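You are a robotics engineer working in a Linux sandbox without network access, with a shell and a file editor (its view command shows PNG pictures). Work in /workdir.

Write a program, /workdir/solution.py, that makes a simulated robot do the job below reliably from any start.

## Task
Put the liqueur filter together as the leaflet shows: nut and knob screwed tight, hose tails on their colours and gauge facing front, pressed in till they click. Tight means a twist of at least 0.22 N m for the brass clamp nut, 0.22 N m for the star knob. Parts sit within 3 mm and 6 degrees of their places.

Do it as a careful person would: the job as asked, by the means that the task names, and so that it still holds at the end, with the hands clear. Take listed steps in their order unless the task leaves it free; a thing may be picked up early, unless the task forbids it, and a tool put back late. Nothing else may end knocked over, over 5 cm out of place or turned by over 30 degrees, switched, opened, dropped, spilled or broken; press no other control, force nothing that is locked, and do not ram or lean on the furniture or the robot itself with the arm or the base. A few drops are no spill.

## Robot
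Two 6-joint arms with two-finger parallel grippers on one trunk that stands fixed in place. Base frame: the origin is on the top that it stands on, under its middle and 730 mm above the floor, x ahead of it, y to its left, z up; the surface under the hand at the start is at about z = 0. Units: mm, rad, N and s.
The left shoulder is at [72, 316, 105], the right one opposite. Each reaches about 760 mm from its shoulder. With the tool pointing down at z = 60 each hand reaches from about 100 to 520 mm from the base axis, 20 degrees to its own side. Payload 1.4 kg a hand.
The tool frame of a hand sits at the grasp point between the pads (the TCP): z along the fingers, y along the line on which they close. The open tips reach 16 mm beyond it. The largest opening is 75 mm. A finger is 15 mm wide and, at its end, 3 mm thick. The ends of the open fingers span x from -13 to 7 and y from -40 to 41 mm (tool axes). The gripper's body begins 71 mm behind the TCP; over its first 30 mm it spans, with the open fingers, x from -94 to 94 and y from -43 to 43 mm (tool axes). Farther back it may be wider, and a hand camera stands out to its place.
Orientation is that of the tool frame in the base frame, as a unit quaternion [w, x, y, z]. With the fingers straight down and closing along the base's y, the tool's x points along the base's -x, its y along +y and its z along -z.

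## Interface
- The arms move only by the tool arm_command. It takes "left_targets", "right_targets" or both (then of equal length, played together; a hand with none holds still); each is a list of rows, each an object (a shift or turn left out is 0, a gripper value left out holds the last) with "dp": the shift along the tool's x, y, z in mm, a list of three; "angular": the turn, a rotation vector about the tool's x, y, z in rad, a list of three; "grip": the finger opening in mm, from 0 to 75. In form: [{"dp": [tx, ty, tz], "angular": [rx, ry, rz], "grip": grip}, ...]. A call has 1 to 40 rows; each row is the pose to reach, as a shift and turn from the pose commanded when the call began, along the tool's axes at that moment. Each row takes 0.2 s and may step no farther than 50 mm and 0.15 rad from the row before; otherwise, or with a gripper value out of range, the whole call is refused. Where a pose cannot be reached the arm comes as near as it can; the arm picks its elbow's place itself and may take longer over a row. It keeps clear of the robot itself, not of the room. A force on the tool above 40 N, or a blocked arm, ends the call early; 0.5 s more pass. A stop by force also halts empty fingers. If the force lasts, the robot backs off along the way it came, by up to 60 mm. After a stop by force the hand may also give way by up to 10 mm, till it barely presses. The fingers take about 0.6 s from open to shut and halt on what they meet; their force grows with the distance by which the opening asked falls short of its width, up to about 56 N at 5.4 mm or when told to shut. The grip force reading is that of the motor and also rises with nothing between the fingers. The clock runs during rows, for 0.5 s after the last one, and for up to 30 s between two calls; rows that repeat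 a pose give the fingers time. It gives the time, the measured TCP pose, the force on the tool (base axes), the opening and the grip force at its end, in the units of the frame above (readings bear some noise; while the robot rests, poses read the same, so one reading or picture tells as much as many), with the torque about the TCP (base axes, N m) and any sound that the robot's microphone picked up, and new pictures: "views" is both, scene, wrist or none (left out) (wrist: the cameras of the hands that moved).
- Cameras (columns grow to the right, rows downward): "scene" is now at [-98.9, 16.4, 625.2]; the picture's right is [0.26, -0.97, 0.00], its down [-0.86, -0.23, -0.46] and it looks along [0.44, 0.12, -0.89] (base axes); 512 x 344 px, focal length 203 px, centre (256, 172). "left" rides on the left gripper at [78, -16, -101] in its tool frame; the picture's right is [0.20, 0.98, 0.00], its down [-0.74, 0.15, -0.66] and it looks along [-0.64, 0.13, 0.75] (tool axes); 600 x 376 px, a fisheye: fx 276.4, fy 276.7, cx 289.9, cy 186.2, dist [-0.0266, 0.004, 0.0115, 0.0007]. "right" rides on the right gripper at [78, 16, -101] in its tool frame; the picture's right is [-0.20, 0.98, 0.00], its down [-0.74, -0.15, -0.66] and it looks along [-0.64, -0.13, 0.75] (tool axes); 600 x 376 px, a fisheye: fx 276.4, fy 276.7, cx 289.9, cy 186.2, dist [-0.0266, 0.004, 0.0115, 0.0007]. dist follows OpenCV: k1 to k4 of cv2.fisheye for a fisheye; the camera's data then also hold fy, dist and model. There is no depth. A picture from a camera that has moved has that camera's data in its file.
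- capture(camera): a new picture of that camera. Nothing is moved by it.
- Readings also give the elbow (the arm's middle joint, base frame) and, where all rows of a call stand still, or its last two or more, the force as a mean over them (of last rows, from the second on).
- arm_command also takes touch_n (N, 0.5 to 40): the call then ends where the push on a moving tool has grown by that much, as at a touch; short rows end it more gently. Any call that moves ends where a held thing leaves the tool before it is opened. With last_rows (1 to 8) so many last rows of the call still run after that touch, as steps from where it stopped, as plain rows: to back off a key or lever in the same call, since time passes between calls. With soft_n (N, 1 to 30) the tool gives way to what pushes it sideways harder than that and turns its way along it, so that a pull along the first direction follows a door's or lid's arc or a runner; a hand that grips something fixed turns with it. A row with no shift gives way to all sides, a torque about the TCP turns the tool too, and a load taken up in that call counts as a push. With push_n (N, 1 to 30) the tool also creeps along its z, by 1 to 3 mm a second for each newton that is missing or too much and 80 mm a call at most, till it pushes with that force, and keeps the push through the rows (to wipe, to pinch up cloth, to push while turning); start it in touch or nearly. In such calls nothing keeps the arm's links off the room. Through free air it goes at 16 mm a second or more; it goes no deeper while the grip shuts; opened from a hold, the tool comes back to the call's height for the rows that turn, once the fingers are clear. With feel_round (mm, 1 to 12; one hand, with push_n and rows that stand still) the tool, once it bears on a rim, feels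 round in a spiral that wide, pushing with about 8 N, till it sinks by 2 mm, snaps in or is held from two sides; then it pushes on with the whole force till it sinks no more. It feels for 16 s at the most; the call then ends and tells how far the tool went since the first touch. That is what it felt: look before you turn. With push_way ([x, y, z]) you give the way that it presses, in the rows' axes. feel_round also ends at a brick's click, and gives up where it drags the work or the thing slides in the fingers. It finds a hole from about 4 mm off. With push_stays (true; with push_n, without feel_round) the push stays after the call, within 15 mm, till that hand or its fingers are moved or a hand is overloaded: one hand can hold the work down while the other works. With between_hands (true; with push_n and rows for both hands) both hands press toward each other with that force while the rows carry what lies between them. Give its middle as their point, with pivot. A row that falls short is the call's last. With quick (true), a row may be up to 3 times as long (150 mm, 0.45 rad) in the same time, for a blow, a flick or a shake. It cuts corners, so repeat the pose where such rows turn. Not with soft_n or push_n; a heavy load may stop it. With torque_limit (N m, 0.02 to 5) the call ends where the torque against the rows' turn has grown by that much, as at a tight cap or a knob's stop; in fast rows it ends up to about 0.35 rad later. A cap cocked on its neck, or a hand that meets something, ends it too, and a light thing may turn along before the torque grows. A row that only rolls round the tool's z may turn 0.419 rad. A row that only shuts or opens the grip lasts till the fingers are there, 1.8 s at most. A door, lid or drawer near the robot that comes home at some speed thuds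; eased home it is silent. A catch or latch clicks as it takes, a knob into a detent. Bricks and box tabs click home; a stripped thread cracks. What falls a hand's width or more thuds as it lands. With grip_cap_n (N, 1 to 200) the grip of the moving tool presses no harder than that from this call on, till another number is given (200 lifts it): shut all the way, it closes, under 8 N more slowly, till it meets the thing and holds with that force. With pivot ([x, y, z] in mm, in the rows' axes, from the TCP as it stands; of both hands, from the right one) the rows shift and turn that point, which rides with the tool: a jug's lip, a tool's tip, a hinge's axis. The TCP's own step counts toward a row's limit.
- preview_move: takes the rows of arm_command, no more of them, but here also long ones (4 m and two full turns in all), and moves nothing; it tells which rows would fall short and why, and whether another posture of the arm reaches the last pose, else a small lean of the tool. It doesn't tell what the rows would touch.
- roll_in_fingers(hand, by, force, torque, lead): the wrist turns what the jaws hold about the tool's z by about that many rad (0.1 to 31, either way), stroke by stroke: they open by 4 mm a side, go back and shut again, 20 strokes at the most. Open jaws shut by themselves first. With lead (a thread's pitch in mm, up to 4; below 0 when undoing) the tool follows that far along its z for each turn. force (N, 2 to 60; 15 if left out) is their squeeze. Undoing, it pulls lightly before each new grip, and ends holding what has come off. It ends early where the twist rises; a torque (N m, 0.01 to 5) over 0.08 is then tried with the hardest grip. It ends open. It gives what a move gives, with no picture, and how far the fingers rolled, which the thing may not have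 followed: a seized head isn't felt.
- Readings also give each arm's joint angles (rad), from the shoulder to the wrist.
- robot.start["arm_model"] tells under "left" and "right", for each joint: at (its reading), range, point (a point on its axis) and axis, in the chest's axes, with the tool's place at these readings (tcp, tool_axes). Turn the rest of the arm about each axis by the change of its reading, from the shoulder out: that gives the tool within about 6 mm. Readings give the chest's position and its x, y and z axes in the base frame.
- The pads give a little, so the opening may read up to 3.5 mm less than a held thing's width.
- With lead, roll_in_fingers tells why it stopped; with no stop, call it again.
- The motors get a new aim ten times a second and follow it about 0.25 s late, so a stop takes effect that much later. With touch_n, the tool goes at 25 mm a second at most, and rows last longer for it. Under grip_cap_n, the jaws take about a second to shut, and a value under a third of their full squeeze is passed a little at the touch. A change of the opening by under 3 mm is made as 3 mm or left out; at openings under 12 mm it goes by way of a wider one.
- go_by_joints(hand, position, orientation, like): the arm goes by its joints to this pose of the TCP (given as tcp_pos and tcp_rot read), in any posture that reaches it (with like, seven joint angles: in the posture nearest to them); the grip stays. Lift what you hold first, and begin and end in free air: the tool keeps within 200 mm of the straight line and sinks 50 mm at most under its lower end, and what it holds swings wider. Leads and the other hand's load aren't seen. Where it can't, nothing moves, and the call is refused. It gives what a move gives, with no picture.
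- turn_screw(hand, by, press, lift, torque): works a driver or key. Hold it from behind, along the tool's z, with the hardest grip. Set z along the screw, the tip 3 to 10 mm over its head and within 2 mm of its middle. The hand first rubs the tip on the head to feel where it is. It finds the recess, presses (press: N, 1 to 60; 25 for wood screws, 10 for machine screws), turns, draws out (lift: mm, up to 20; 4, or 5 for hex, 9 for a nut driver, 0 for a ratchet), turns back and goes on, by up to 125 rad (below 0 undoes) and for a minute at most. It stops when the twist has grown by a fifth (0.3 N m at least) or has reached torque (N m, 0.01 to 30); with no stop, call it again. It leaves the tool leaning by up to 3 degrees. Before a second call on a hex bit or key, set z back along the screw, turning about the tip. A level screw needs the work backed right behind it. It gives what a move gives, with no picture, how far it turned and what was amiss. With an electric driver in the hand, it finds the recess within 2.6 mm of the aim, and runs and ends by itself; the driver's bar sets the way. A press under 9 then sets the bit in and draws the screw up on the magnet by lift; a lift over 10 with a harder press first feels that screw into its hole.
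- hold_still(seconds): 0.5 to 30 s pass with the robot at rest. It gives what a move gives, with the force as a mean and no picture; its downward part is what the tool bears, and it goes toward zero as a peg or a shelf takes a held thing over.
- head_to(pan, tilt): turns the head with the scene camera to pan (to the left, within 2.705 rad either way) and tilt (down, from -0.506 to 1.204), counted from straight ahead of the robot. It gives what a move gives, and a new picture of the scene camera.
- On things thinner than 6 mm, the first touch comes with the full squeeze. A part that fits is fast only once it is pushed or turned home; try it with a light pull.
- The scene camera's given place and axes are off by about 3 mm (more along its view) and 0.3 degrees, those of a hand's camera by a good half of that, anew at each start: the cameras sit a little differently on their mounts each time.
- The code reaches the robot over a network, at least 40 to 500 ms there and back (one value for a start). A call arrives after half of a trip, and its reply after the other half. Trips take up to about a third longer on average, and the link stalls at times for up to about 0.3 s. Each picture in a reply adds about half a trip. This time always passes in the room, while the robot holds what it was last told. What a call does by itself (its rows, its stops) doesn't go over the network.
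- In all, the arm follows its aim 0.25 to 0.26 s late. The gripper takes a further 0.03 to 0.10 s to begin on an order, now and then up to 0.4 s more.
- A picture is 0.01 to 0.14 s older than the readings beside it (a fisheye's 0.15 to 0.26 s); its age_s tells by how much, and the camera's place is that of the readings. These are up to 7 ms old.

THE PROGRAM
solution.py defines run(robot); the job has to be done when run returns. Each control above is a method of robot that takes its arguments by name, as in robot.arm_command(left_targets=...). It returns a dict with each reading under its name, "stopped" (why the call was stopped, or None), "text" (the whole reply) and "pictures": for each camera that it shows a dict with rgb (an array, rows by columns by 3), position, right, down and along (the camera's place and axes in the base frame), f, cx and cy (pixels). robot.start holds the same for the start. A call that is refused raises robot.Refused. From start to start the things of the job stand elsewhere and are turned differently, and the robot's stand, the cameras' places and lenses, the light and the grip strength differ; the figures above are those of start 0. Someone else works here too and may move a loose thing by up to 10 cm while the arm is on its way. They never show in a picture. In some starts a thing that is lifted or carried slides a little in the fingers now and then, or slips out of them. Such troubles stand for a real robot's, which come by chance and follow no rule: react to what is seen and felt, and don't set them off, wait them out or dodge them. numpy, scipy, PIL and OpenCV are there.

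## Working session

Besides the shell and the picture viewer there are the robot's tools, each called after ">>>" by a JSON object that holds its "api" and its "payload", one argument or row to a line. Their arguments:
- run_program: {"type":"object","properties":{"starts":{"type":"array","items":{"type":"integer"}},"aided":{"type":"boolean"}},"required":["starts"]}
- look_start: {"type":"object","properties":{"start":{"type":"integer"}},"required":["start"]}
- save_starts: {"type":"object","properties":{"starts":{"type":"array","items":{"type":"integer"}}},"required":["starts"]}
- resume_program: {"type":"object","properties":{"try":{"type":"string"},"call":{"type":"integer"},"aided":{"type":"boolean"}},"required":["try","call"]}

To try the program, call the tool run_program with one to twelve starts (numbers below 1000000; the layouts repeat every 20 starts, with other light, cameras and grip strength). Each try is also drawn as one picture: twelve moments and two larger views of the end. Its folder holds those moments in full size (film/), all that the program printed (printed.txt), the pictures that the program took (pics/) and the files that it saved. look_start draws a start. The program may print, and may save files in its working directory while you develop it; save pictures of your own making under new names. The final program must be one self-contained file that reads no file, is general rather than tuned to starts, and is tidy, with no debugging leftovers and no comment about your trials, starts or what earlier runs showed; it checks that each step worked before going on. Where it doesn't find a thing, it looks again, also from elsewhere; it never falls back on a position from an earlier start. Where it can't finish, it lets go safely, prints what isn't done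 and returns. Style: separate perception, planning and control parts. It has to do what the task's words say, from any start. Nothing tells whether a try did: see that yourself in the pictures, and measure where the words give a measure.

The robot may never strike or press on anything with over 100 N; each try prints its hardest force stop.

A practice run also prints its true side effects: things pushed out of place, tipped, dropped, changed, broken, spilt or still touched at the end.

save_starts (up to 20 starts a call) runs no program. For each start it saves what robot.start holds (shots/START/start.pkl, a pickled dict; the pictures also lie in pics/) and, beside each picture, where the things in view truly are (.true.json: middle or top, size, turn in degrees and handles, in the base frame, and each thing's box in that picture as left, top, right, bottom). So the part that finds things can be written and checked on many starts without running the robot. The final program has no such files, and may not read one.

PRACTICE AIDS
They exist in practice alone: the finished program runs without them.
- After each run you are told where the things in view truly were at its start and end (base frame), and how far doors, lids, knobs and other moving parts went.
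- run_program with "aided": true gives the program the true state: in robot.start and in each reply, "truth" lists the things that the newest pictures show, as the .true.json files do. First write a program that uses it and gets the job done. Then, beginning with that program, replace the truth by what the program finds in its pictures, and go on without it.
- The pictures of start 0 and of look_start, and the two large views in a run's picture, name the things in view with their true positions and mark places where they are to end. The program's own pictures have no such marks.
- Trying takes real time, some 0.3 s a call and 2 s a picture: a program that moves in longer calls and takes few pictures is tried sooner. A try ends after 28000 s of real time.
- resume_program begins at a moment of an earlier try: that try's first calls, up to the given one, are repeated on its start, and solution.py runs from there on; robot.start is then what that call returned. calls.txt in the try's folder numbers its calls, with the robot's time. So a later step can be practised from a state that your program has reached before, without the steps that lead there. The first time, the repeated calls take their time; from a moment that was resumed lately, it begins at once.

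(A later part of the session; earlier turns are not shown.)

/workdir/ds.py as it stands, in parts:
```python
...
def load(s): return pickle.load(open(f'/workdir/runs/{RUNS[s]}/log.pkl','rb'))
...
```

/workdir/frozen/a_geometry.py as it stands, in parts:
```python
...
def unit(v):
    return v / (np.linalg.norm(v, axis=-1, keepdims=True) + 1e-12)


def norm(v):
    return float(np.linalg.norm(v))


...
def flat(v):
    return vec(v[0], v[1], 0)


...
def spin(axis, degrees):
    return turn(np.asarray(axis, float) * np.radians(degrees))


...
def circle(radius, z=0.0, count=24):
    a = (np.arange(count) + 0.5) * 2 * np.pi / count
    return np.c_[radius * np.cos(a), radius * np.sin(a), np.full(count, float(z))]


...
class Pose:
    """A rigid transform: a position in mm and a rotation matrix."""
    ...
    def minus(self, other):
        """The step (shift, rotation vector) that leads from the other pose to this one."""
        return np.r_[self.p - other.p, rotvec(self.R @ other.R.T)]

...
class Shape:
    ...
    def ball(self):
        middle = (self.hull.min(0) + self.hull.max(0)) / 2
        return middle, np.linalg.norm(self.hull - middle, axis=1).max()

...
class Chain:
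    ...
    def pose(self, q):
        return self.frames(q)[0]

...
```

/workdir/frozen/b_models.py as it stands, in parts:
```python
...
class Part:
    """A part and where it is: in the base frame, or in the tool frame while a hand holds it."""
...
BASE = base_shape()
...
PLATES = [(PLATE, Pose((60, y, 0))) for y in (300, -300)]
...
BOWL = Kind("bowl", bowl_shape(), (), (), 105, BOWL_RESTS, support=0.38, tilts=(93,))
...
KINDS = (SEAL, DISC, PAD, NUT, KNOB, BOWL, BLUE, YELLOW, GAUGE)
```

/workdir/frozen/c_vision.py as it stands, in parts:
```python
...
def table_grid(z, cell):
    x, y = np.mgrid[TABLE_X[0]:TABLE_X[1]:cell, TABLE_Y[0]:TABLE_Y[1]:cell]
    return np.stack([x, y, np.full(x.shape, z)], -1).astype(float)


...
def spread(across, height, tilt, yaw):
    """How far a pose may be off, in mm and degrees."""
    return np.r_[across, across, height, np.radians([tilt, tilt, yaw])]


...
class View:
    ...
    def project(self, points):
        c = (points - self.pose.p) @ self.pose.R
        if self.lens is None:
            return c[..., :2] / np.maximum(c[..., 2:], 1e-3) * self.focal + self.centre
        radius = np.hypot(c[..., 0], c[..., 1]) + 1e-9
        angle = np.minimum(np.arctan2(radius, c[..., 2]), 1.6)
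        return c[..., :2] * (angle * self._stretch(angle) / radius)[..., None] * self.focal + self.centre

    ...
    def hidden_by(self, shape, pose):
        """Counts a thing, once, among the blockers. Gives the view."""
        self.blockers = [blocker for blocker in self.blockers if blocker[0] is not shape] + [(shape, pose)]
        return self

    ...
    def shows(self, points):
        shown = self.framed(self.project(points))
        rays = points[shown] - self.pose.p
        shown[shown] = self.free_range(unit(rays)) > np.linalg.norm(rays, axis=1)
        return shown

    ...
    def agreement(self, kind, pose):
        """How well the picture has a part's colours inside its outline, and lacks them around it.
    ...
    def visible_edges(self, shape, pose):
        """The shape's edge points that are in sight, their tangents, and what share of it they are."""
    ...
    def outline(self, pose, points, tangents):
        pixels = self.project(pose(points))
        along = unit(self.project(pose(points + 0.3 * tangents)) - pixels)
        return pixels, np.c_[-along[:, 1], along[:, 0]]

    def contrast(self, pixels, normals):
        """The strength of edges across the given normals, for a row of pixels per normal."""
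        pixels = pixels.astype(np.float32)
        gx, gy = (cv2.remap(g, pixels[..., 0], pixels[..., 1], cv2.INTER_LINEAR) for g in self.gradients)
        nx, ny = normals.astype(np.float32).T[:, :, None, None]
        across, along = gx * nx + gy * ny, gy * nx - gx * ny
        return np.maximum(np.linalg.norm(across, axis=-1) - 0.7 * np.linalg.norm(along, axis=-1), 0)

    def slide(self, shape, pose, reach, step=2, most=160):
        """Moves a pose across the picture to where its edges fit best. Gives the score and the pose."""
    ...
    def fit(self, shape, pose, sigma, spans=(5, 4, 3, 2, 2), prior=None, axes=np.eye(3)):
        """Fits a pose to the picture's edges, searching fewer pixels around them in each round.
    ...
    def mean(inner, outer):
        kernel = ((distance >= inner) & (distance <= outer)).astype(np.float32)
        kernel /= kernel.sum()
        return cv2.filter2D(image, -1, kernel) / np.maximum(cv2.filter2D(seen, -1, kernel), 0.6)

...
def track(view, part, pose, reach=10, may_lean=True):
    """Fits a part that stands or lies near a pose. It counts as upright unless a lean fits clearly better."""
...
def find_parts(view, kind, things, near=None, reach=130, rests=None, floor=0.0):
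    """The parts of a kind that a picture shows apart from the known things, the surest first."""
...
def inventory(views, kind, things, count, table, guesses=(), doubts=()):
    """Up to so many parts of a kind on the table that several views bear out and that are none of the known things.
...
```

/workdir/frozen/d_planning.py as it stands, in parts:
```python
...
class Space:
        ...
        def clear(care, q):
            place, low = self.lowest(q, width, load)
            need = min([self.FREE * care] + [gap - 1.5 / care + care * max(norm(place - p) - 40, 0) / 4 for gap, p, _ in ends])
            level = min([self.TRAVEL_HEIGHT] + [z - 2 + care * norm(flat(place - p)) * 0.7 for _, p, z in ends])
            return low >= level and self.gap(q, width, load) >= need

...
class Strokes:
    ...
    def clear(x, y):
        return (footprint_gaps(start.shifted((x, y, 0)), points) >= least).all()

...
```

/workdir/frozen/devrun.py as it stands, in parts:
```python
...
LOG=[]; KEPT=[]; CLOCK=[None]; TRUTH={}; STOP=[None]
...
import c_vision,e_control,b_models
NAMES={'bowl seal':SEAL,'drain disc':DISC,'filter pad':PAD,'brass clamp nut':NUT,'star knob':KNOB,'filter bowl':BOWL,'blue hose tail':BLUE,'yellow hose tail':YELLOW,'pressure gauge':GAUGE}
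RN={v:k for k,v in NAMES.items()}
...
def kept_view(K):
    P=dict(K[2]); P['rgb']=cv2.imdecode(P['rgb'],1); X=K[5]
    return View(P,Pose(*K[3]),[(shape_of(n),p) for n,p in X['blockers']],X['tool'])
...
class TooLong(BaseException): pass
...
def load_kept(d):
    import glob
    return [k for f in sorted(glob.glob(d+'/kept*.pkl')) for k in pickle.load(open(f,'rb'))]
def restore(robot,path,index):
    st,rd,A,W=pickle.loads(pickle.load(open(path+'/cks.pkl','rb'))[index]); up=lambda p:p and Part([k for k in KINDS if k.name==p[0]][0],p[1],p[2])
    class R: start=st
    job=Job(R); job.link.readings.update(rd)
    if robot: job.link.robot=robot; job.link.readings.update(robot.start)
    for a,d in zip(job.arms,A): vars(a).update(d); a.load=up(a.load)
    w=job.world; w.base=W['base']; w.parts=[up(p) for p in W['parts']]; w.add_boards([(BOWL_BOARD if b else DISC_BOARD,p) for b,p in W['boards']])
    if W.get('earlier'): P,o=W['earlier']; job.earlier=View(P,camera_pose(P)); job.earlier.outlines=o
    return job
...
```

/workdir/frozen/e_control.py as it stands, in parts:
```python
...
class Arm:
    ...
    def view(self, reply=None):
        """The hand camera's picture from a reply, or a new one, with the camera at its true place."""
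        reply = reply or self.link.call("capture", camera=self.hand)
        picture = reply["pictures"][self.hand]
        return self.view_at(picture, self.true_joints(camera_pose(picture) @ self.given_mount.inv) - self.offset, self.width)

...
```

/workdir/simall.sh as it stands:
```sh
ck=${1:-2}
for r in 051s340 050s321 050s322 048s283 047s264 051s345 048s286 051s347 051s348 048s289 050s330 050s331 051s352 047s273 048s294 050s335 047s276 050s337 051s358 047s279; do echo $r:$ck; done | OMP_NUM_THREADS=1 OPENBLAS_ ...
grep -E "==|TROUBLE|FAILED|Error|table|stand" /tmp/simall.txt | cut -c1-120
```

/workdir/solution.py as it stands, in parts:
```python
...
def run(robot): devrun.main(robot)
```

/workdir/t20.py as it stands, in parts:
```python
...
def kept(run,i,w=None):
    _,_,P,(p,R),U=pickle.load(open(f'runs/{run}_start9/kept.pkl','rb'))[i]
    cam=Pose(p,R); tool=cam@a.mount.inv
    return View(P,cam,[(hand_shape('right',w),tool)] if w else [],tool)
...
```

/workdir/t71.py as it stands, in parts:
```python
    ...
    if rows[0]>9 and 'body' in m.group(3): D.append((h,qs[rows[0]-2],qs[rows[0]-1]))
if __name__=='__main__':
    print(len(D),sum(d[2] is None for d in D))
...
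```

View /workdir/v/a.png

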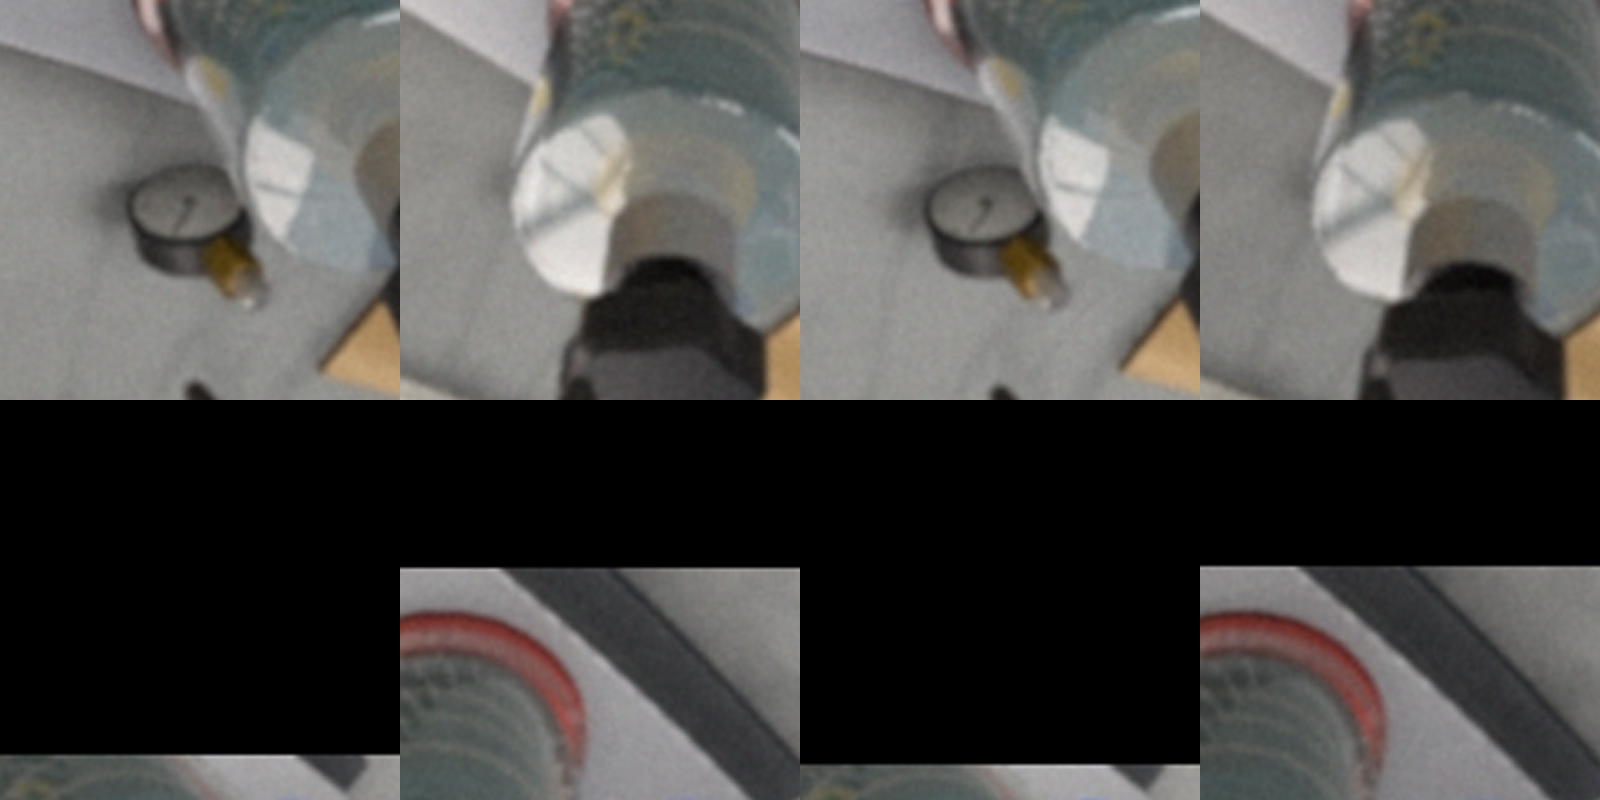

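```bash
cd /workdir && grep -l "inventory" t*.py; python3 - <<'E'
import pickle,glob,os
T=pickle.load(open('truth0.pkl','rb')); print(type(T),len(T)); k=list(T)[0]; print(k,T[k][:2] if isinstance(T[k],list) else T[k])
for d in sorted(glob.glob('runs/0[3-5]*')):
    if os.path.exists(d+'/kept.pkl') and os.path.exists(d+'/log.txt'):
        L=open(d+'/log.txt').read()
        if 'STEP 0' in L and '#0 #1 #2 #3' in L: print(d[5:].replace('_start','s'),end=' ')
E
```

```text
t22.py
t43.py
t66.py
t67.py
<class 'dict'> 20
0 [{'name': 'filter base', 'centre': [303.0, 155.0, 81.0], 'size': [230.0, 130.0, 161.0], 'yaw': -98.0, 'tilt': 0, 'foot_top_z': [0.0, 161.0], 'box': [212, 116, 283, 171]}, {'name': 'drain disc', 'centre': [362.0, 519.0, 13.0], 'size': [58.0, 58.0, 10.0], 'yaw': 88.0, 'tilt': 0, 'foot_top_z': [8.0, 18.0], 'box': [156, 107, 172, 120]}]
036s13 036s9 042s100 042s104 042s105 042s107 042s116 042s119 043s210 044s211 044s218 045s229 046s240 046s244 046s245 046s247 046s249 046s253 047s260 047s264 047s265 047s273 047s276 047s279 048s280 048s283 048s286 048s287 048s289 048s294 049s300 049s307 049s308 049s309 049s312 049s318 050s321 050s322 050s330 050s331 050s335 050s337 051s340 051s345 051s347 051s348 051s352 051s358 056s1003 056s364 056s365 056s379 056s383 056s403 057s361 057s368 057s370 057s374 058s423 058s424 058s425 058s427 058s436 058s439 
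```

```bash
cd /workdir && cat t67.py | head -50; python3 - <<'E'
import pickle
T=pickle.load(open('truth0.pkl','rb'))
print({k:len(v) for k,v in T.items()})
import glob
for d in sorted(glob.glob('runs/04[2-8]*'))[::5]:
    try: K=pickle.load(open(d+'/kept.pkl','rb')); print(d,len(K[0]))
    except Exception as e: print(d,str(e)[:50])
E
```

```text
from devrun import *
import glob,json
E={}
for d in sorted(glob.glob('runs/050_*')+glob.glob('runs/049_*')[:3]):
    job=restore(None,d,1); w=job.world; L=open(d+'/log.txt').read().split('\n'); n=[i for i,l in enumerate(L) if 'STEP 1 ' in l][0]
    KK=load_kept(d); V=[kept_view(K) for K in KK if K[0]<=n and not K[5]['items']]
    T=[x for f in glob.glob('shots/%d/pics/*.true.json'%(int(d[-3:])%20)) for x in (lambda j:j if isinstance(j,list) else j['things'])(json.load(open(f)))]
    for k in (SEAL,DISC,PAD,NUT,KNOB,BOWL):
        old=w.loose(k); f=inventory([v.hidden_by(BASE,w.base) for v in V],k,[(p.kind.shape,p.pose) for p in w.parts if p.kind is not k]+[(BASE,w.base)]+PLATES,k.count,w)
        err=lambda ps:[round(min(norm(p.middle-x['centre']) for x in T if x['name']==RN[k])) for p in ps]
        E.setdefault(k.name,[[],[]]); E[k.name][0]+=err(old); E[k.name][1]+=err(f)
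for k,(a,b) in E.items(): print(k,sorted(a)[-9:],sorted(b)[-9:])
{0: 16, 1: 16, 2: 16, 3: 16, 4: 16, 5: 16, 6: 16, 7: 16, 8: 16, 9: 16, 10: 16, 11: 16, 12: 16, 13: 16, 14: 16, 15: 16, 16: 16, 17: 16, 18: 16, 19: 16}
runs/042_start100 No module named 'a_geometry'
runs/042_start119 No module named 'a_geometry'
runs/043_start208 [Errno 2] No such file or directory: 'runs/043_sta
runs/044_start215 [Errno 2] No such file or directory: 'runs/044_sta
runs/045_start227 [Errno 2] No such file or directory: 'runs/045_sta
runs/046_start247 No module named 'a_geometry'
runs/047_start265 No module named 'a_geometry'
runs/048_start283 No module named 'a_geometry'
```

```bash
cd /workdir && cp -r src src_058 && cat > reg.py <<'E'
"""reg.py OUT [KINDS]: survey regression"""
import os; os.environ['OMP_NUM_THREADS']=os.environ['OPENBLAS_NUM_THREADS']='1'
from devrun import *
import glob,multiprocessing as mp; cv2.setNumThreads(1)
T0=pickle.load(open('truth0.pkl','rb'))
def runs():
    out=[]
    for d in sorted(glob.glob('runs/0[4-9]*')):
        if os.path.exists(d+'/kept.pkl') and os.path.exists(d+'/log.txt') and '#0 #1 #2 #3' in open(d+'/log.txt').read() and 1 in pickle.load(open(d+'/cks.pkl','rb')): out.append(d)
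    return out
def survey_views(d):
    KK=pickle.load(open(d+'/kept.pkl','rb')); return [kept_view(K) for K in KK if K[0]==KK[0][0]]
def one(d):
    try: job=restore(None,d,1); w=job.world; V=[v.hidden_by(BASE,w.base) for v in survey_views(d)]
    except Exception as e: return []
    T=T0[int(d.split('start')[1])%20]; R=[]
    for k in KS:
        LOG.clear()
        f=inventory(V,k,[(p.kind.shape,p.pose) for p in w.parts if KINDS.index(p.kind)<KINDS.index(k)]+[(BASE,w.base)]+PLATES,k.count,w)
        rates=[(vec(*map(float,l.split('[')[1].split(']')[0].split())),float(l.split()[-2])) for l in LOG if ' rate ' in l]
        tr=[x for x in T if x['name']==RN[k]]
        false=max([r for p,r in rates if all(norm(p-x['centre'])>30 for x in tr)],default=0)
        for x in tr:
            p=min(f,key=lambda p:norm(p.middle-x['centre']),default=None)
            R.append((d[5:].replace('_start','s'),k.name,999 if p is None else norm(p.middle-x['centre']),0 if p is None else abs(p.pose.tilt-x['tilt']),bool(p and p.sure),max([r for p,r in rates if norm(p-x['centre'])<30],default=0),false))
    return R
def report(R):
    for k in KINDS:
        r=[x for x in R if x[1]==k.name]
        if r:
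            e=np.array([x[2] for x in r]); print('%-11s n%d med %.1f p90 %.1f unsure %d'%(k.name,len(r),np.median(e),np.quantile(e,.9),sum(not x[4] for x in r)),'| bad',' '.join('%s:%d/%d'%(x[0],x[2],x[3]) for x in r if x[2]>10 or x[3]>14),'| close',' '.join('%s:%.2f/%.2f'%(x[0],x[5],x[6]) for x in r if x[5]<max(x[6]+.12,.42)))
KS=[globals()[n] for n in sys.argv[2].split()] if len(sys.argv)>2 and __name__=='__main__' else KINDS
if __name__=='__main__':
    with mp.Pool(2) as P: R=sum(P.map(one,runs(),1),[])
    pickle.dump(R,open('/tmp/reg_%s.pkl'%sys.argv[1],'wb')); report(R)
E
time python3 reg.py base
```

```text
Still running in the background as job /tmp/bash_jobs.1000/f20891259ebf (pid 8889).
```

```bash
cd /workdir; cat /tmp/bash_jobs.1000/f20891259ebf/std*; top -bn1 | head -12
```

```text
top - 11:17:01 up 14:02,  0 users,  load average: 2.02, 2.02, 1.55
Tasks: 85 total, 3 running, 82 sleep, 0 d-sleep, 0 stopped, 0 zombie
%Cpu(s):100.0 us,  0.0 sy,  0.0 ni,  0.0 id,  0.0 wa,  0.0 hi,  0.0 si,  0.0 st 
MiB Mem :   3984.7 total,   2664.5 free,   1068.9 used,    496.0 buff/cache     
MiB Swap:      0.0 total,      0.0 free,      0.0 used.   2915.8 avail Mem 

  PID USER      PR  NI    VIRT    RES    SHR S  %CPU  %MEM     TIME+ COMMAND
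 8894 agent     20   0  729564 387412  27900 R  99.3   9.5  19:51.03 python3.13
 8895 agent     20   0  762776 420820  27900 R  99.3  10.3  19:50.60 python3.13
    1 root      10 -10   67016  14352   9976 S   0.0   0.4   3:03.92 process_a+
    2 root      20   0       0      0      0 S   0.0   0.0   0:00.00 kthreadd
    3 root      20   0       0      0      0 S   0.0   0.0   0:00.00 pool_work+
```

```bash
cd /workdir && python3 - <<'E'
from devrun import *
K=load_kept('runs/058_start424')
for i in (7,15,21,28,29,20):
    v=kept_view(K[i]); 
    rgb=cv2.GaussianBlur(v.rgb,(0,0),.6).astype(np.float32)
    points = table_grid(0, 16).reshape(-1, 3); points = points[(points[:, 0] > 60) & (points[:, 0] < 450) & (np.abs(points[:, 1]) < 480)]
    c,r=v.project(points[v.shows(points)]).round().astype(int).T; s=rgb[r,c]; g=np.median(s[(s.min(1)>.72*s.max(1))&(s.max(1)>70)],axis=0)
    hsv=cv2.cvtColor(rgb/g,cv2.COLOR_RGB2HSV)
    out=[]
    for P in (circle(12,22,6)+(252,290,0),circle(34,8,3)+(252,290,0)):
        c,r=v.project(P).round().astype(int).T; out.append((hsv[r,c]*[1,100,100]).round().astype(int).tolist())
    print(i,g,out[0][::2],'wood',out[1][:2])
E
cat /tmp/bash_jobs.1000/f20891259ebf/std*
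```

```text
7 [186. 184. 183.] [[46, 63, 130], [49, 56, 132], [53, 49, 132]] wood [[34, 36, 120], [33, 36, 69]]
15 [182.5 180.5 180. ] [[64, 33, 134], [67, 30, 135], [69, 27, 136]] wood [[33, 36, 117], [33, 35, 115]]
21 [185. 183. 182.] [[50, 56, 130], [52, 50, 131], [59, 41, 131]] wood [[33, 36, 119], [32, 39, 84]]
28 [174. 172. 170.] [[52, 50, 134], [52, 49, 135], [51, 51, 135]] wood [[32, 36, 117], [32, 36, 110]]
29 [168. 167. 165.] [[43, 69, 125], [44, 66, 129], [48, 58, 132]] wood [[34, 37, 121], [32, 39, 89]]
20 [167. 165. 162.] [[42, 71, 112], [43, 71, 119], [43, 69, 126]] wood [[34, 35, 124], [33, 40, 84]]
```

```bash
cd /workdir && cat > t92.py <<'E'
from reg import *
import c_vision
def cue(view,pose):
    eye=unit(pose.inv(view.pose.p)-UP*105)
    out=[]
    for P in (np.vstack([circle(1.5,104.5,5)]),circle(10,105,12)):
        px=view.project(pose(P)).astype(np.float32)[None]
        out.append(cv2.remap(view.rgb,px[...,0],px[...,1],cv2.INTER_LINEAR)[0].astype(float))
    return eye[2],view.shows(pose(circle(6,105,4))).all(),out[0].mean()/np.median(out[1].mean(1)),np.median(out[1].min(1)/out[1].max(1)),np.median(out[1].mean(1))
def one(d):
    job=restore(None,d,1); w=job.world; V=[v.hidden_by(BASE,w.base) for v in survey_views(d)]
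    x=[x for x in T0[int(d.split('start')[1])%20] if x['name']=='filter bowl'][0]; R=[]
    things=[(p.kind.shape,p.pose) for p in w.parts if KINDS.index(p.kind)<5]+[(BASE,w.base)]+PLATES
    BOWL.support=.25
    for i,v in enumerate(V):
        for f in find_parts(v,BOWL,things):
            m=f.pose(BOWL.shape.ball[0]); R.append((d,i,norm(m-x['centre']),f.support,f.share,norm(m-v.pose.p),*cue(v,f.pose)))
    return R
if __name__=='__main__':
    with mp.Pool(2) as P: R=sum(P.map(one,runs()[::2]+['runs/058_start439'],1),[])
    pickle.dump(R,open('/tmp/bowl.pkl','wb'))
E
sleep 200; cat /tmp/bash_jobs.1000/f20891259ebf/std*
```

```text
(no output)
```

```bash
cd /workdir && time python3 t92.py; python3 - <<'E'
import pickle,numpy as np
R=pickle.load(open('/tmp/bowl.pkl','rb')); A=np.array([r[2:] for r in R],float)
np.set_printoptions(precision=2,suppress=True,linewidth=160)
for name,m in (('true',A[:,0]<16),('off',(A[:,0]>=16)&(A[:,0]<45)),('false',A[:,0]>=45)):
    for lo,hi in ((.25,.38),(.38,1)):
        B=A[m&(A[:,1]>=lo)&(A[:,1]<hi)]
        print(name,lo,len(B),'hole',np.quantile(B[:,6],[0,.02,.1,.5,.9,.98,1]) if len(B) else '', 'cos',np.quantile(B[:,4],[0,.1,.5]) if len(B) else '','grey',np.quantile(B[:,7],[0,.1,.5]) if len(B) else '')
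E
cat /tmp/bash_jobs.1000/f20891259ebf/std*
```

```text
true 0.25 1 hole [0.65 0.65 0.65 0.65 0.65 0.65 0.65] cos [0.42 0.42 0.42] grey [0.8 0.8 0.8]
true 0.38 53 hole [0.12 0.13 0.19 0.4  0.69 0.81 0.85] cos [0.36 0.41 0.5 ] grey [nan nan nan]
off 0.25 3 hole [0.81 0.82 0.84 0.97 1.41 1.5  1.52] cos [0.54 0.55 0.6 ] grey [0.82 0.83 0.89]
off 0.38 7 hole [0.63 0.63 0.63 0.76 0.9  0.94 0.96] cos [0.46 0.46 0.49] grey [0.79 0.85 0.9 ]
false 0.25 1998 hole [0.12 0.31 0.47 0.77 1.17 1.55 2.47] cos [0.09 0.42 0.63] grey [nan nan nan]
false 0.38 197 hole [0.2  0.32 0.43 0.78 1.08 1.33 1.96] cos [0.02 0.44 0.67] grey [nan nan nan]/workdir/t92.py:9: RuntimeWarning: invalid value encountered in divide
  return eye[2],view.shows(pose(circle(6,105,4))).all(),out[0].mean()/np.median(out[1].mean(1)),np.median(out[1].min(1)/out[1].max(1)),np.median(out[1].mean(1))
/workdir/t92.py:9: RuntimeWarning: invalid value encountered in divide
  return eye[2],view.shows(pose(circle(6,105,4))).all(),out[0].mean()/np.median(out[1].mean(1)),np.median(out[1].min(1)/out[1].max(1)),np.median(out[1].mean(1))

real	4m6.072s
user	3m53.243s
sys	0m8.617s
```

```bash
cd /workdir && python3 - <<'E'
s=open('t92.py').read()
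s=s.replace("def one(d):","""def clutter(view,pose):
    P,T,_=view.visible_edges(BOWL.shape,pose); px,n=view.outline(pose,P,T)
    b=view.contrast(px[:,None]+vec(-7,-5,-3.5,3.5,5,7)[:,None]*n[:,None],n)
    neck=view.project(pose(np.vstack([circle(10,105,12)]))); c,r=np.clip(neck.round().astype(int),0,(599,375)).T
    top=view.project(pose(np.vstack([circle(26,88,24)]))); c2,r2=np.clip(top.round().astype(int),0,(599,375)).T
    C=view.colours
    return (b*b/(b*b+12)).mean(),sum(C[k][r2,c2].mean() for k in('red','teal','blue','gold','yellow','green')),C['wood'][r2,c2].mean(),C['wood'][r,c].mean()
def one(d):""").replace("*cue(v,f.pose))","*cue(v,f.pose),*clutter(v,f.pose),*m)").replace("BOWL.support=.25","BOWL.support=.33")
open('t92.py','w').write(s)
E
time python3 t92.py 2>/dev/null; python3 - <<'E'
import pickle,numpy as np
R=pickle.load(open('/tmp/bowl.pkl','rb')); A=np.nan_to_num(np.array([r[2:] for r in R],float))
np.set_printoptions(precision=2,suppress=True,linewidth=160)
Q=[0,.02,.1,.5,.9,.98,1]
for name,m in (('true',A[:,0]<16),('false',A[:,0]>=45)):
    B=A[m&(A[:,1]>=.38)]; print(name,len(B))
    for n,x in (('sup',B[:,1]),('share',B[:,2]),('grey',B[:,7]),('clutter',B[:,9]),('sup-cl',B[:,1]-B[:,9]),('vivid',B[:,10]),('wood',B[:,11]),('neckwood',B[:,12])): print('  ',n,np.quantile(x,Q))
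E
cat /tmp/bash_jobs.1000/f20891259ebf/std*
```

```text
true 53
   sup [0.42 0.47 0.49 0.55 0.63 0.68 0.69]
   share [0.6  0.65 0.74 0.99 1.   1.   1.  ]
   grey [0.   0.73 0.82 0.92 0.97 1.   1.  ]
   clutter [0.18 0.18 0.23 0.27 0.33 0.35 0.37]
   sup-cl [0.18 0.19 0.22 0.28 0.34 0.38 0.4 ]
   vivid [0. 0. 0. 0. 0. 0. 0.]
   wood [0.   0.   0.   0.   0.   0.02 0.04]
   neckwood [0.   0.   0.   0.   0.   0.01 0.02]
false 198
   sup [0.38 0.38 0.38 0.41 0.48 0.55 0.58]
   share [0.4  0.4  0.43 0.63 0.91 1.   1.  ]
   grey [0.   0.   0.26 0.46 0.96 0.98 1.  ]
   clutter [0.16 0.24 0.28 0.37 0.47 0.52 0.6 ]
   sup-cl [-0.09 -0.08 -0.03  0.05  0.13  0.22  0.23]
   vivid [0.   0.   0.   0.08 0.29 0.5  0.58]
   wood [0.   0.   0.   0.38 0.79 0.94 1.  ]
   neckwood [0.   0.   0.   0.   0.08 0.92 1.  ]
real	5m3.095s
user	4m50.871s
sys	0m8.069s
```

```bash
cd /workdir && cat > t93.py <<'E'
from t92 import *
import re
R=[]
for d in sorted(glob.glob('runs/04[6-9]*')+glob.glob('runs/05*')):
    if not os.path.exists(d+'/log.txt'): continue
    idx=[(int(l.split('#')[1]),float(l.split()[4])) for l in open(d+'/log.txt') if ' see bowl' in l]
    for i,sup in idx:
        K=pickle.load(open(d+'/kept%s.pkl'%('%02d'%(i//60) if i>=60 else ''),'rb'))[i%60]; v=kept_view(K); p=K[5]['items'][0][1]
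        x=[x for x in K[5]['truth'] or [] if x['name']=='filter bowl']
        try: c=clutter(v,p)
        except Exception: continue
        R.append((sup-c[0],d[5:],i,'err %.0f'%(norm(p(BOWL.shape.ball[0])-x[0]['centre']) if x else -1),'tilt %d'%p.tilt,np.round([sup,*c],2).tolist()))
R.sort(); print(len(R))
for r in R[:22]: print('%.2f'%r[0],*r[1:])
print(np.quantile([r[0] for r in R],[.25,.5,.9]).round(2).tolist(), 'wood',np.sort([r[5][3] for r in R])[-8:].tolist(),'vivid',np.sort([r[5][2] for r in R])[-8:].tolist())
E
python3 t93.py 2>&1 | tail -25; cat /tmp/bash_jobs.1000/f20891259ebf/std*
```

```text
86
-0.02 048_start280 161 err 97 tilt 0 [0.23, 0.25, 0.0, 0.37, 0.46]
-0.02 058_start439 144 err 188 tilt 0 [0.19, 0.21, 0.0, 0.0, 0.0]
0.04 058_start439 141 err 18 tilt 0 [0.28, 0.24, 0.0, 0.0, 0.0]
0.12 058_start436 133 err 6 tilt 2 [0.39, 0.27, 0.0, 0.0, 0.0]
0.12 047_start265 123 err 6 tilt 0 [0.44, 0.32, 0.0, 0.0, 0.1]
0.14 058_start439 140 err 11 tilt 0 [0.47, 0.33, 0.0, 0.0, 0.23]
0.15 047_start264 133 err 2 tilt 7 [0.43, 0.28, 0.0, 0.0, 0.0]
0.16 050_start330 156 err 2 tilt 0 [0.39, 0.23, 0.0, 0.0, 0.0]
0.18 048_start280 134 err 3 tilt 0 [0.44, 0.26, 0.0, 0.0, 0.0]
0.18 050_start330 157 err 2 tilt 0 [0.4, 0.22, 0.0, 0.04, 0.0]
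0.18 046_start244 137 err 7 tilt 10 [0.43, 0.25, 0.0, 0.0, 0.0]
0.18 058_start436 132 err 6 tilt 0 [0.43, 0.25, 0.0, 0.0, 0.0]
0.19 047_start260 123 err 3 tilt 0 [0.41, 0.22, 0.0, 0.0, 0.0]
0.19 048_start280 133 err 4 tilt 0 [0.46, 0.27, 0.0, 0.0, 0.0]
0.20 050_start330 141 err 6 tilt 0 [0.45, 0.25, 0.0, 0.0, 0.0]
0.20 058_start427 141 err 2 tilt 0 [0.52, 0.32, 0.0, 0.0, 0.0]
0.21 047_start273 142 err 4 tilt 0 [0.43, 0.22, 0.0, 0.04, 0.0]
0.22 047_start260 122 err 3 tilt 0 [0.46, 0.24, 0.0, 0.0, 0.0]
0.22 047_start265 124 err 4 tilt 0 [0.5, 0.28, 0.0, 0.0, 0.0]
0.22 047_start273 141 err 4 tilt 0 [0.45, 0.23, 0.0, 0.0, 0.0]
0.22 048_start287 137 err 2 tilt 0 [0.47, 0.25, 0.0, 0.0, 0.0]
0.23 051_start358 156 err 3 tilt 0 [0.56, 0.33, 0.0, 0.0, 0.0]
[0.23, 0.29, 0.36] wood [0.04, 0.04, 0.04, 0.05, 0.05, 0.05, 0.05, 0.37] vivid [0.0, 0.0, 0.0, 0.0, 0.0, 0.0, 0.0, 0.0]
```

```bash
cd /workdir && python3 - <<'E'
from reg import *
import reg,time,cProfile,pstats
print(len(runs()))
t=time.process_time(); cProfile.run("reg.one('runs/058_start424')",'/tmp/prof'); print(time.process_time()-t)
pstats.Stats('/tmp/prof').sort_stats('cumtime').print_stats(16)
E
cat /tmp/bash_jobs.1000/f20891259ebf/std*
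```

```text
57
66.18127920699999
Mon Jan  4 11:32:08 2027    /tmp/prof

         21745141 function calls (21745008 primitive calls) in 91.896 seconds

   Ordered by: cumulative time
   List reduced from 421 to 16 due to restriction <16>

   ncalls  tottime  percall  cumtime  percall filename:lineno(function)
        1    0.000    0.000   91.897   91.897 {built-in method builtins.exec}
        1    0.000    0.000   91.896   91.896 <string>:1(<module>)
        1    0.001    0.001   91.896   91.896 /workdir/reg.py:13(one)
        9    0.011    0.001   91.675   10.186 /workdir/src/c_vision.py:509(inventory)
      130    0.010    0.000   83.161    0.640 /workdir/src/c_vision.py:514(<genexpr>)
      180    0.046    0.000   83.152    0.462 /workdir/src/c_vision.py:433(find_parts)
      468    0.097    0.000   74.733    0.160 /workdir/src/c_vision.py:417(best_fits)
    19930    2.143    0.000   44.842    0.002 /workdir/src/c_vision.py:151(agreement)
   401206    1.653    0.000   42.229    0.000 /workdir/src/a_geometry.py:148(entry)
   406545   20.048    0.000   40.520    0.000 /workdir/src/a_geometry.py:141(_clip)
    61866    0.351    0.000   31.667    0.001 /workdir/src/a_geometry.py:275(entry)
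    32293    1.669    0.000   29.217    0.001 /workdir/src/c_vision.py:90(free_range)
     1803    1.289    0.001   26.131    0.014 /workdir/src/c_vision.py:239(fit)
  1725657   25.551    0.000   25.551    0.000 {method 'reduce' of 'numpy.ufunc' objects}
    11629    0.500    0.000   20.854    0.002 /workdir/src/c_vision.py:185(visible_edges)
     3888    0.194    0.000   11.697    0.003 /workdir/src/c_vision.py:208(slide)
```

```bash
cd /workdir && awk '/STEP 15/,0' runs/058_start425/log.txt | grep -E "plan|TROUBLE|TRUE let|see |found|STEP" | cut -c1-130 | head -50; cat /tmp/bash_jobs.1000/f20891259ebf/std*
```

```text
 1751 STEP 15 press in the gauge t=1751.1
 1751 TROUBLE press in the gauge no hand can take the gauge
 1793 found gauge [] #193 #194 #195
 1848 found gauge [(([ 217.7, -307.6,   18.9]), 95)]
 1883 found gauge [(([ 217.7, -307.6,   18.9]), 95)]
 1883 plan gauge [ 217.7 -307.6   18.9] right 11.31 (-90, 270, -25, 0, (0.0), (0.0), (34.0)) 64 table
 1920 see gauge 0.72 0.82 1.00 [ 1.3  0.5 -1.6 -1.3 -3.9 -0.5] #196
 1926 see gauge 0.78 0.78 1.00 [ 0.6  0.  -0.5  0.1 -0.1  0.1] #197
 1959    TRUE let go gauge [ 0.  -0.1  0.4] tilt 90 yaw 24 [0.0, 18.0]
 1959 see gauge 0.87 0.85 1.00 [-0.3 -0.5  0.1  0.3  0.1  0.4] #200
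 1959 plan gauge [319.8 -70.6   8.7] right 5.48 (-62, 270, 0, 0, (0.0), (0.0), (34.0)) 64 stand
 1969 see gauge 0.79 0.79 1.00 [ 2.3  1.2 -1.1 -0.4  0.  -0.8] #201
 1976 see gauge 0.82 0.85 1.00 [ 0.7 -1.   0.2 -0.   0.2  0. ] #202
 2012    TRUE let go gauge [ 2.   1.5 -5.4] tilt 0 yaw -15 [30.0, 101.0]
 2012 plan gauge [116.4 -78.2  69.6] right 1.76 (10, 90, -15, 0, (0.0), (0.0), (34.0)) 64 direct
 2077    TRUE let go gauge [-0.3  0.4 64. ] tilt 0 yaw 0 [29.0, 100.0]
 2077 STEP 16 press in the blue tail t=2077.3
 2077 plan blue tail [ 280.4 -182.6   20.2] right 12.39 (105, 0, 0, 0, (0.0), (0.0), (11.0)) 33 table
 2103 see blue tail 0.75 0.61 1.00 [   9.7  -13.8   -3.1    4.9   -6.6 -178.6] #229
 2103 TROUBLE press in the blue tail the blue tail has moved
 2109 plan blue tail [ 276.5 -176.6   16. ] right 9.86 (105, 0, 0, 0, (0.0), (0.0), (11.0)) 44 table
 2133 see blue tail 0.78 0.71 1.00 [-1.6  4.4 -2.4  6.8  4.6 -2. ] #230
 2138 see blue tail 0.74 0.62 1.00 [-0.7  0.4  1.1 -0.6 -0.4  0.2] #231
 2170    TRUE let go blue tail [-2.2 -1.7  1.2] tilt 90 yaw -106 [-3.0, 27.0]
 2170 see blue tail 0.79 0.73 1.00 [ 0.7  0.5 -3.1  1.2 -0.7 -0.3] #234
 2170 plan blue tail [311.  -78.9   8. ] left 6.22 (-48, 0, 0, 0, (0.0), (0.0), (11.0)) 44 stand
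 2188 see blue tail 0.92 0.91 1.00 [-4.6 -7.8  3.7 -2.6  1.5 -0.2] #235
 2193 see blue tail 0.84 0.82 1.00 [ 1.8  0.2  1.6 -0.1  0.   0.1] #236
 2235    TRUE let go blue tail [ 0.7  2.7 -4.5] tilt 0 yaw -14 [29.0, 77.0]
 2235 plan blue tail [206.4  61.6  59. ] right 2.41 (10, 0, 0, 0, (0.0), (0.0), (11.0)) 44 direct
 2305    TRUE let go blue tail [-0.3 -1.2 53. ] tilt 4 yaw 121 [28.0, 79.0]
 2305 STEP 17 press in the yellow tail t=2305.2
 2305 plan yellow tail [ 270.3 -294.4   33. ] right 2.17 (0, 0, 0, 0, (0.0), (0.0), (11.0)) 44 direct
 2313 see yellow tail 0.83 0.82 1.00 [ 3.3  0.3 -1.8 -0.1  0.   0. ] #261
 2318 see yellow tail 0.87 0.88 1.00 [ 0.3  0.3 -0.5  0.1  0.1 -0. ] #262
 2370    TRUE let go yellow tail [-0.7 -0.5 53. ] tilt 1 yaw -95 [28.0, 78.0]
```

```bash
cd /workdir && python3 - <<'E'
from devrun import *
K=load_kept('runs/058_start427')
p=K[174][5]['items'][0][1]
for i in (175,176,177):
    v=kept_view(K[i]); s=track(v,Part(GAUGE,p),p,10,False); print(i,s.support,s.score,v.agreement(GAUGE,s.pose),s.pose.minus(p)*DEG)
K=load_kept('runs/058_start425')
for i in (147,149,151,160,162,164):
    v=kept_view(K[i]); last=K[i-2][5]['items'][0][1]; base=Pose(flat(last.p),spin(UP,last.yaw))
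    for st in (v.slide(BASE,base,14)[1],base,last,K[145][5]['items'][0][1]):
        for sp in ((8,6,5,4,3,2,2),(5,4,3,2,2)):
            s=v.fit(BASE,st,spread(6,2,.4,2),sp,base); print('%.2f'%s.support,s.pose.p,end=' | ')
    print()
E
python3 show.py 058s425:145,147,149,151,162,164 3 500
```

```text
175 0.4607119858264923 0.0 0.6621147623428931 [ 1.6  5.6 -1.1 -0.5  5.   0.4]
176 0.746187686920166 0.7106440216302872 0.6751003563404083 [ 7.3  3.5 -2.2 -4.2  5.3 -3.9]
177 0.40652111172676086 0.0 0.6547237932682037 [-3.  -4.8 -0.4 -4.9  4.7 -4. ]
0.47 [167.3  -2.1   1. ] | 0.44 [167.2  -2.5   1.2] | 0.47 [165.4  -8.    2.2] | 0.48 [165.6  -7.7   1.1] | 0.47 [165.4  -7.9   2.3] | 0.47 [165.4  -7.9   2.3] | 0.47 [165.4  -7.9   2.3] | 0.47 [165.4  -7.9   2.3] | 
0.43 [163.2  -8.2  -8.4] | 0.38 [163.5  -8.4  -7.4] | 0.40 [166.   -8.1   2.6] | 0.40 [166.   -8.    2.5] | 0.40 [166.   -8.    2.5] | 0.36 [167.2  -2.5   2.3] | 0.44 [166.3  -6.3   2.1] | 0.44 [166.2  -6.5   1.7] | 
0.38 [165.9  -2.5  -0.1] | 0.38 [165.7  -2.8  -0.3] | 0.40 [165.3  -7.    1.3] | 0.38 [164.9  -6.4  -0.2] | 0.43 [163.4  -5.8  -7.4] | 0.43 [163.3  -5.9  -7.3] | 0.38 [164.2 -10.5   2.6] | 0.38 [164.2 -10.6   2.7] | 
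0.45 [165.7  -8.4   2.3] | 0.46 [165.7  -8.4   2.3] | 0.45 [165.7  -7.7   2.1] | 0.45 [165.4  -8.3   2.4] | 0.44 [165.6  -7.9   2.2] | 0.44 [165.7  -7.7   2.1] | 0.45 [165.8  -7.5   2. ] | 0.45 [165.5  -8.    2.3] | 
0.49 [166.2  -6.1   1.4] | 0.48 [166.1  -6.5   1.6] | 0.50 [166.2  -6.2   1.5] | 0.48 [166.   -6.7   1.8] | 0.46 [165.9  -7.    2. ] | 0.46 [165.9  -7.    2. ] | 0.49 [166.2  -6.2   1.4] | 0.50 [166.2  -6.2   1.5] | 
0.51 [166.3  -4.8   1.5] | 0.51 [166.3  -4.8   1.5] | 0.51 [166.3  -4.8   1.5] | 0.51 [166.3  -4.8   1.5] | 0.51 [166.3  -4.8   1.5] | 0.53 [166.3  -4.9   1.5] | 0.51 [166.3  -4.8   1.5] | 0.54 [166.3  -4.9   1.5] | 
```

View /workdir/v/a.png

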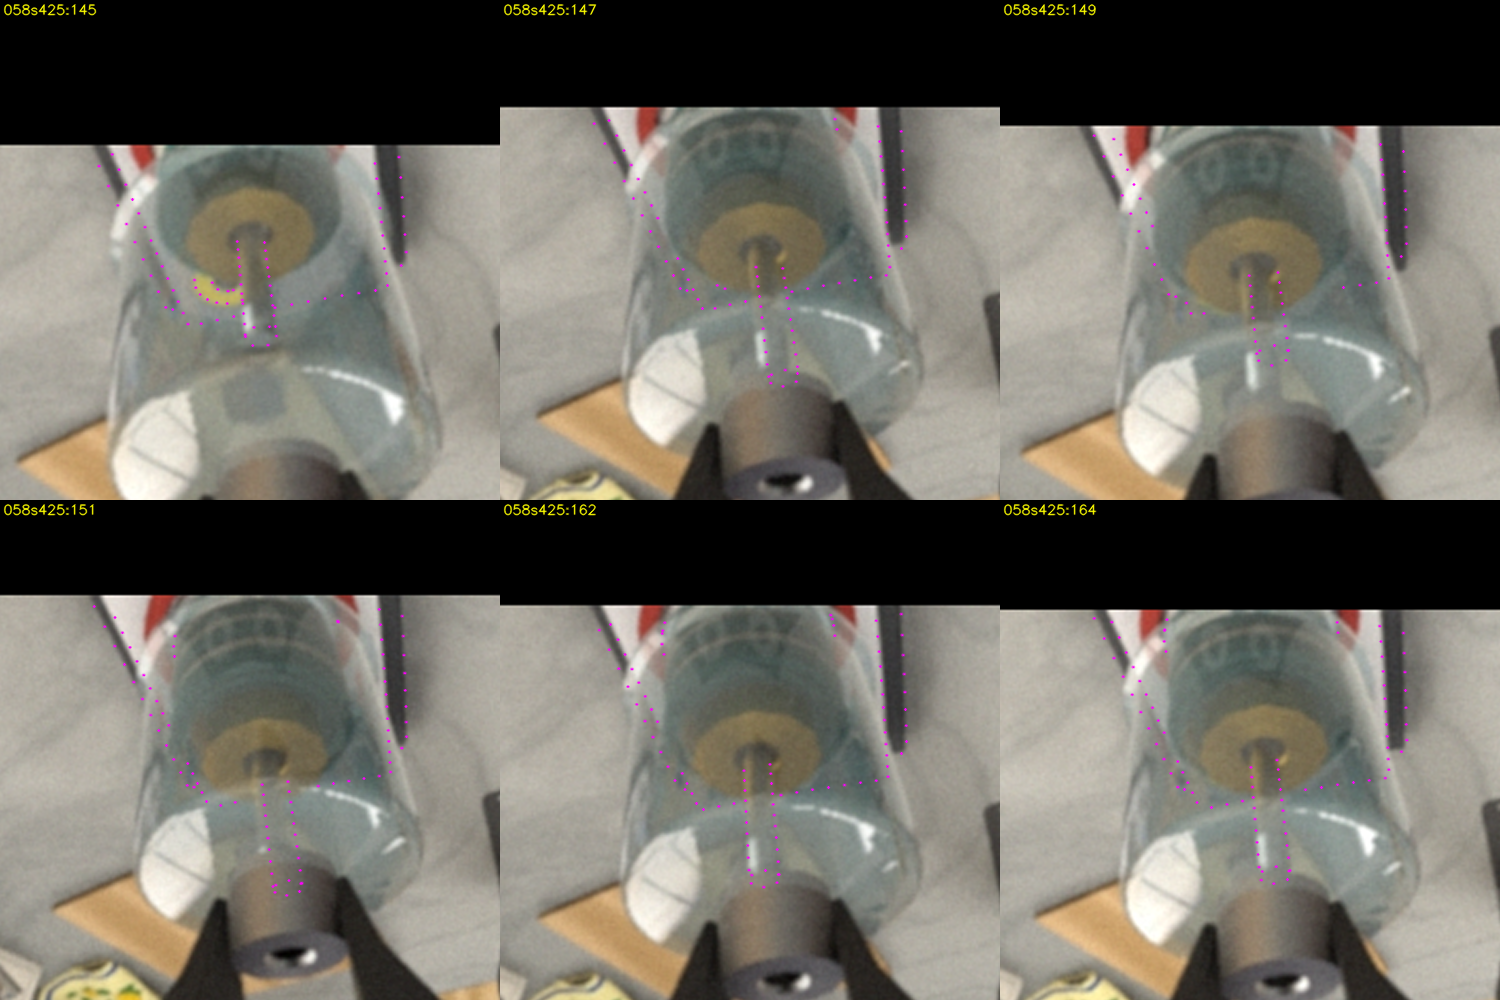

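```bash
cd /workdir && sed -n 165,290p src/a_geometry.py; cat /tmp/bash_jobs.1000/f20891259ebf/std*
```

```text
def blunt(outward, slopes):
    """The normals of the two faces that meet at each point of a level edge, from their elevations."""
    return np.stack([outward * np.cos(a) + UP * np.sin(a) for a in np.radians(slopes)], 1)


class Shape:
    """A thing's solids and the edges that a camera can see on it."""

    def __init__(self, step=2.5):
        self.step = step
        self.solids, self.cones = [], []
        self.points, self.tangents, self.sides = np.zeros((0, 3)), np.zeros((0, 3)), np.zeros((0, 2, 3))

    def add(self, points, tangents, sides=0.0):
        """Adds edge points. A blunt edge, given with its two faces' normals, shows only on the outline."""
        self.points = np.vstack([self.points, points])
        self.tangents = np.vstack([self.tangents, np.broadcast_to(tangents, points.shape)])
        self.sides = np.vstack([self.sides, np.broadcast_to(sides, (len(points), 2, 3))])
        return self

    def ring(self, radius, z, at=Pose(), step=None, slopes=None):
        points = circle(radius, z, max(12, int(2 * np.pi * radius / (step or self.step))))
        sides = 0.0 if slopes is None else blunt(unit(points * [1, 1, 0]), slopes) @ at.R.T
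        return self.add(at(points), unit(np.cross(UP, points)) @ at.R.T, sides)

    def line(self, a, b, step=None):
        a, b = vec(*a), vec(*b)
        count = max(2, int(norm(b - a) / (step or self.step)))
        return self.add(a + np.outer((np.arange(count) + 0.5) / count, b - a), unit(b - a))

    def tube(self, radius, low, high, bore=0.0, top_radius=None, at=Pose(), rings=True, colour=None):
        top_radius = radius if top_radius is None else top_radius
        hull = np.vstack([circle(radius, low, 28), circle(top_radius, high, 28)])
        hole = at(np.vstack([circle(bore, low - 1, 20), circle(bore, high + 1, 20)])) if bore else None
        self.solids.append(Solid(at(hull), hole, colour))
        self.cones.append((at, radius, low, top_radius, high))
        if rings:
            self.ring(radius, low, at).ring(top_radius, high, at)
            if bore:
                self.ring(bore, low, at).ring(bore, high, at)
        return self

    def drum(self, radius, low, high, chamfer, at=Pose(), colour=None):
        """A cylinder with chamfered rims."""
        rims = [(radius - chamfer, low, (-90, -45)), (radius, low + chamfer, (-45, 0)),
                (radius, high - chamfer, (0, 45)), (radius - chamfer, high, (45, 90))]
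        self.solids.append(Solid(at(np.vstack([circle(r, z, 24) for r, z, _ in rims])), None, colour))
        self.cones.append((at, radius, low + chamfer, radius, high - chamfer))
        for r, z, slopes in rims:
            self.ring(r, z, at, slopes=slopes)
        return self

    def prism(self, outline, low, high, step=None, colour=None):
        lower = np.c_[outline, np.full(len(outline), low)]
        upper = np.c_[outline, np.full(len(outline), high)]
        self.solids.append(Solid(np.vstack([lower, upper]), None, colour))
        for i in range(len(outline)):
            self.line(lower[i - 1], lower[i], step).line(upper[i - 1], upper[i], step)
            self.line(lower[i], upper[i], step)
        return self

    def block(self, half_x, half_y, low, high, step=None):
        return self.prism(vec(half_x, half_y) * [[1, 1], [-1, 1], [-1, -1], [1, -1]], low, high, step)

    def edges(self, eye):
        """Edge points and their tangents, with the outlines of round parts as seen from the eye."""
        shown = np.einsum("ijk,ik->ij", self.sides, eye - self.points).prod(1) <= 0
        points, tangents = [self.points[shown]], [self.tangents[shown]]
        for at, r0, z0, r1, z1 in self.cones:
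            e = at.inv(eye)
            reach = (r0 + (r1 - r0) * (e[2] - z0) / (z1 - z0)) / max(norm(e[:2]), 1e-6)
            if abs(reach) < 0.95 and z1 - z0 > 3:
                count = max(2, int((z1 - z0) / min(self.step, 2.0)))
                for side in (1, -1):
                    out = turn(UP * (np.arctan2(e[1], e[0]) + side * np.arccos(reach)))[:, 0]
                    a, b = at(out * r0 + UP * z0), at(out * r1 + UP * z1)
                    points.append(a + np.outer((np.arange(count) + 0.5) / count, b - a))
                    tangents.append(np.tile(unit(b - a), (count, 1)))
        return np.vstack(points), np.vstack(tangents)

    @cached_property
    def hull(self):
        return np.vstack([s.points for s in self.solids])

    @cached_property
    def ball(self):
        middle = (self.hull.min(0) + self.hull.max(0)) / 2
        return middle, np.linalg.norm(self.hull - middle, axis=1).max()

    @cached_property
    def skin(self):
        """Points about 4 mm apart all over the outside."""
        points = [self.points]
        for solid in self.solids:
            for a, b, c in solid.points[ConvexHull(solid.points).simplices]:
                count = int(max(norm(b - a), norm(c - a), norm(c - b)) / 3) + 1
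                u, v = np.array([(i, j) for i in range(count + 1) for j in range(count + 1 - i)]).T / count
                face = a + np.outer(u, b - a) + np.outer(v, c - a)
                points.append(face if solid.bore is None else face[solid.excess(solid.bore, face) > 0])
        points = np.vstack(points)
        return points[np.unique(np.floor(points / 4), axis=0, return_index=True)[1]]

    def gap(self, points, most=30.0):
        """About how far the nearest of some points is, up to a limit."""
        for solid in self.solids:
            near = points[((points > solid.low - most) & (points < solid.high + most)).all(1)]
            if len(near):
                most = min(most, solid.distance(near).min())
        return most

    def entry(self, eye, rays, grow=0.0):
        return np.min([s.entry(eye, rays, grow) for s in self.solids], axis=0)

    def distance(self, points):
        return np.min([s.distance(points) for s in self.solids], axis=0)


def angle_about(axis, a, b):
    a, b = a - axis * (a @ axis), b - axis * (b @ axis)
    return np.arctan2(axis @ cross(a, b), a @ b)


class Chain:
    """One arm's kinematics: a turning base, three parallel joints and a two-joint wrist."""

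    def __init__(self, model, chest):
```

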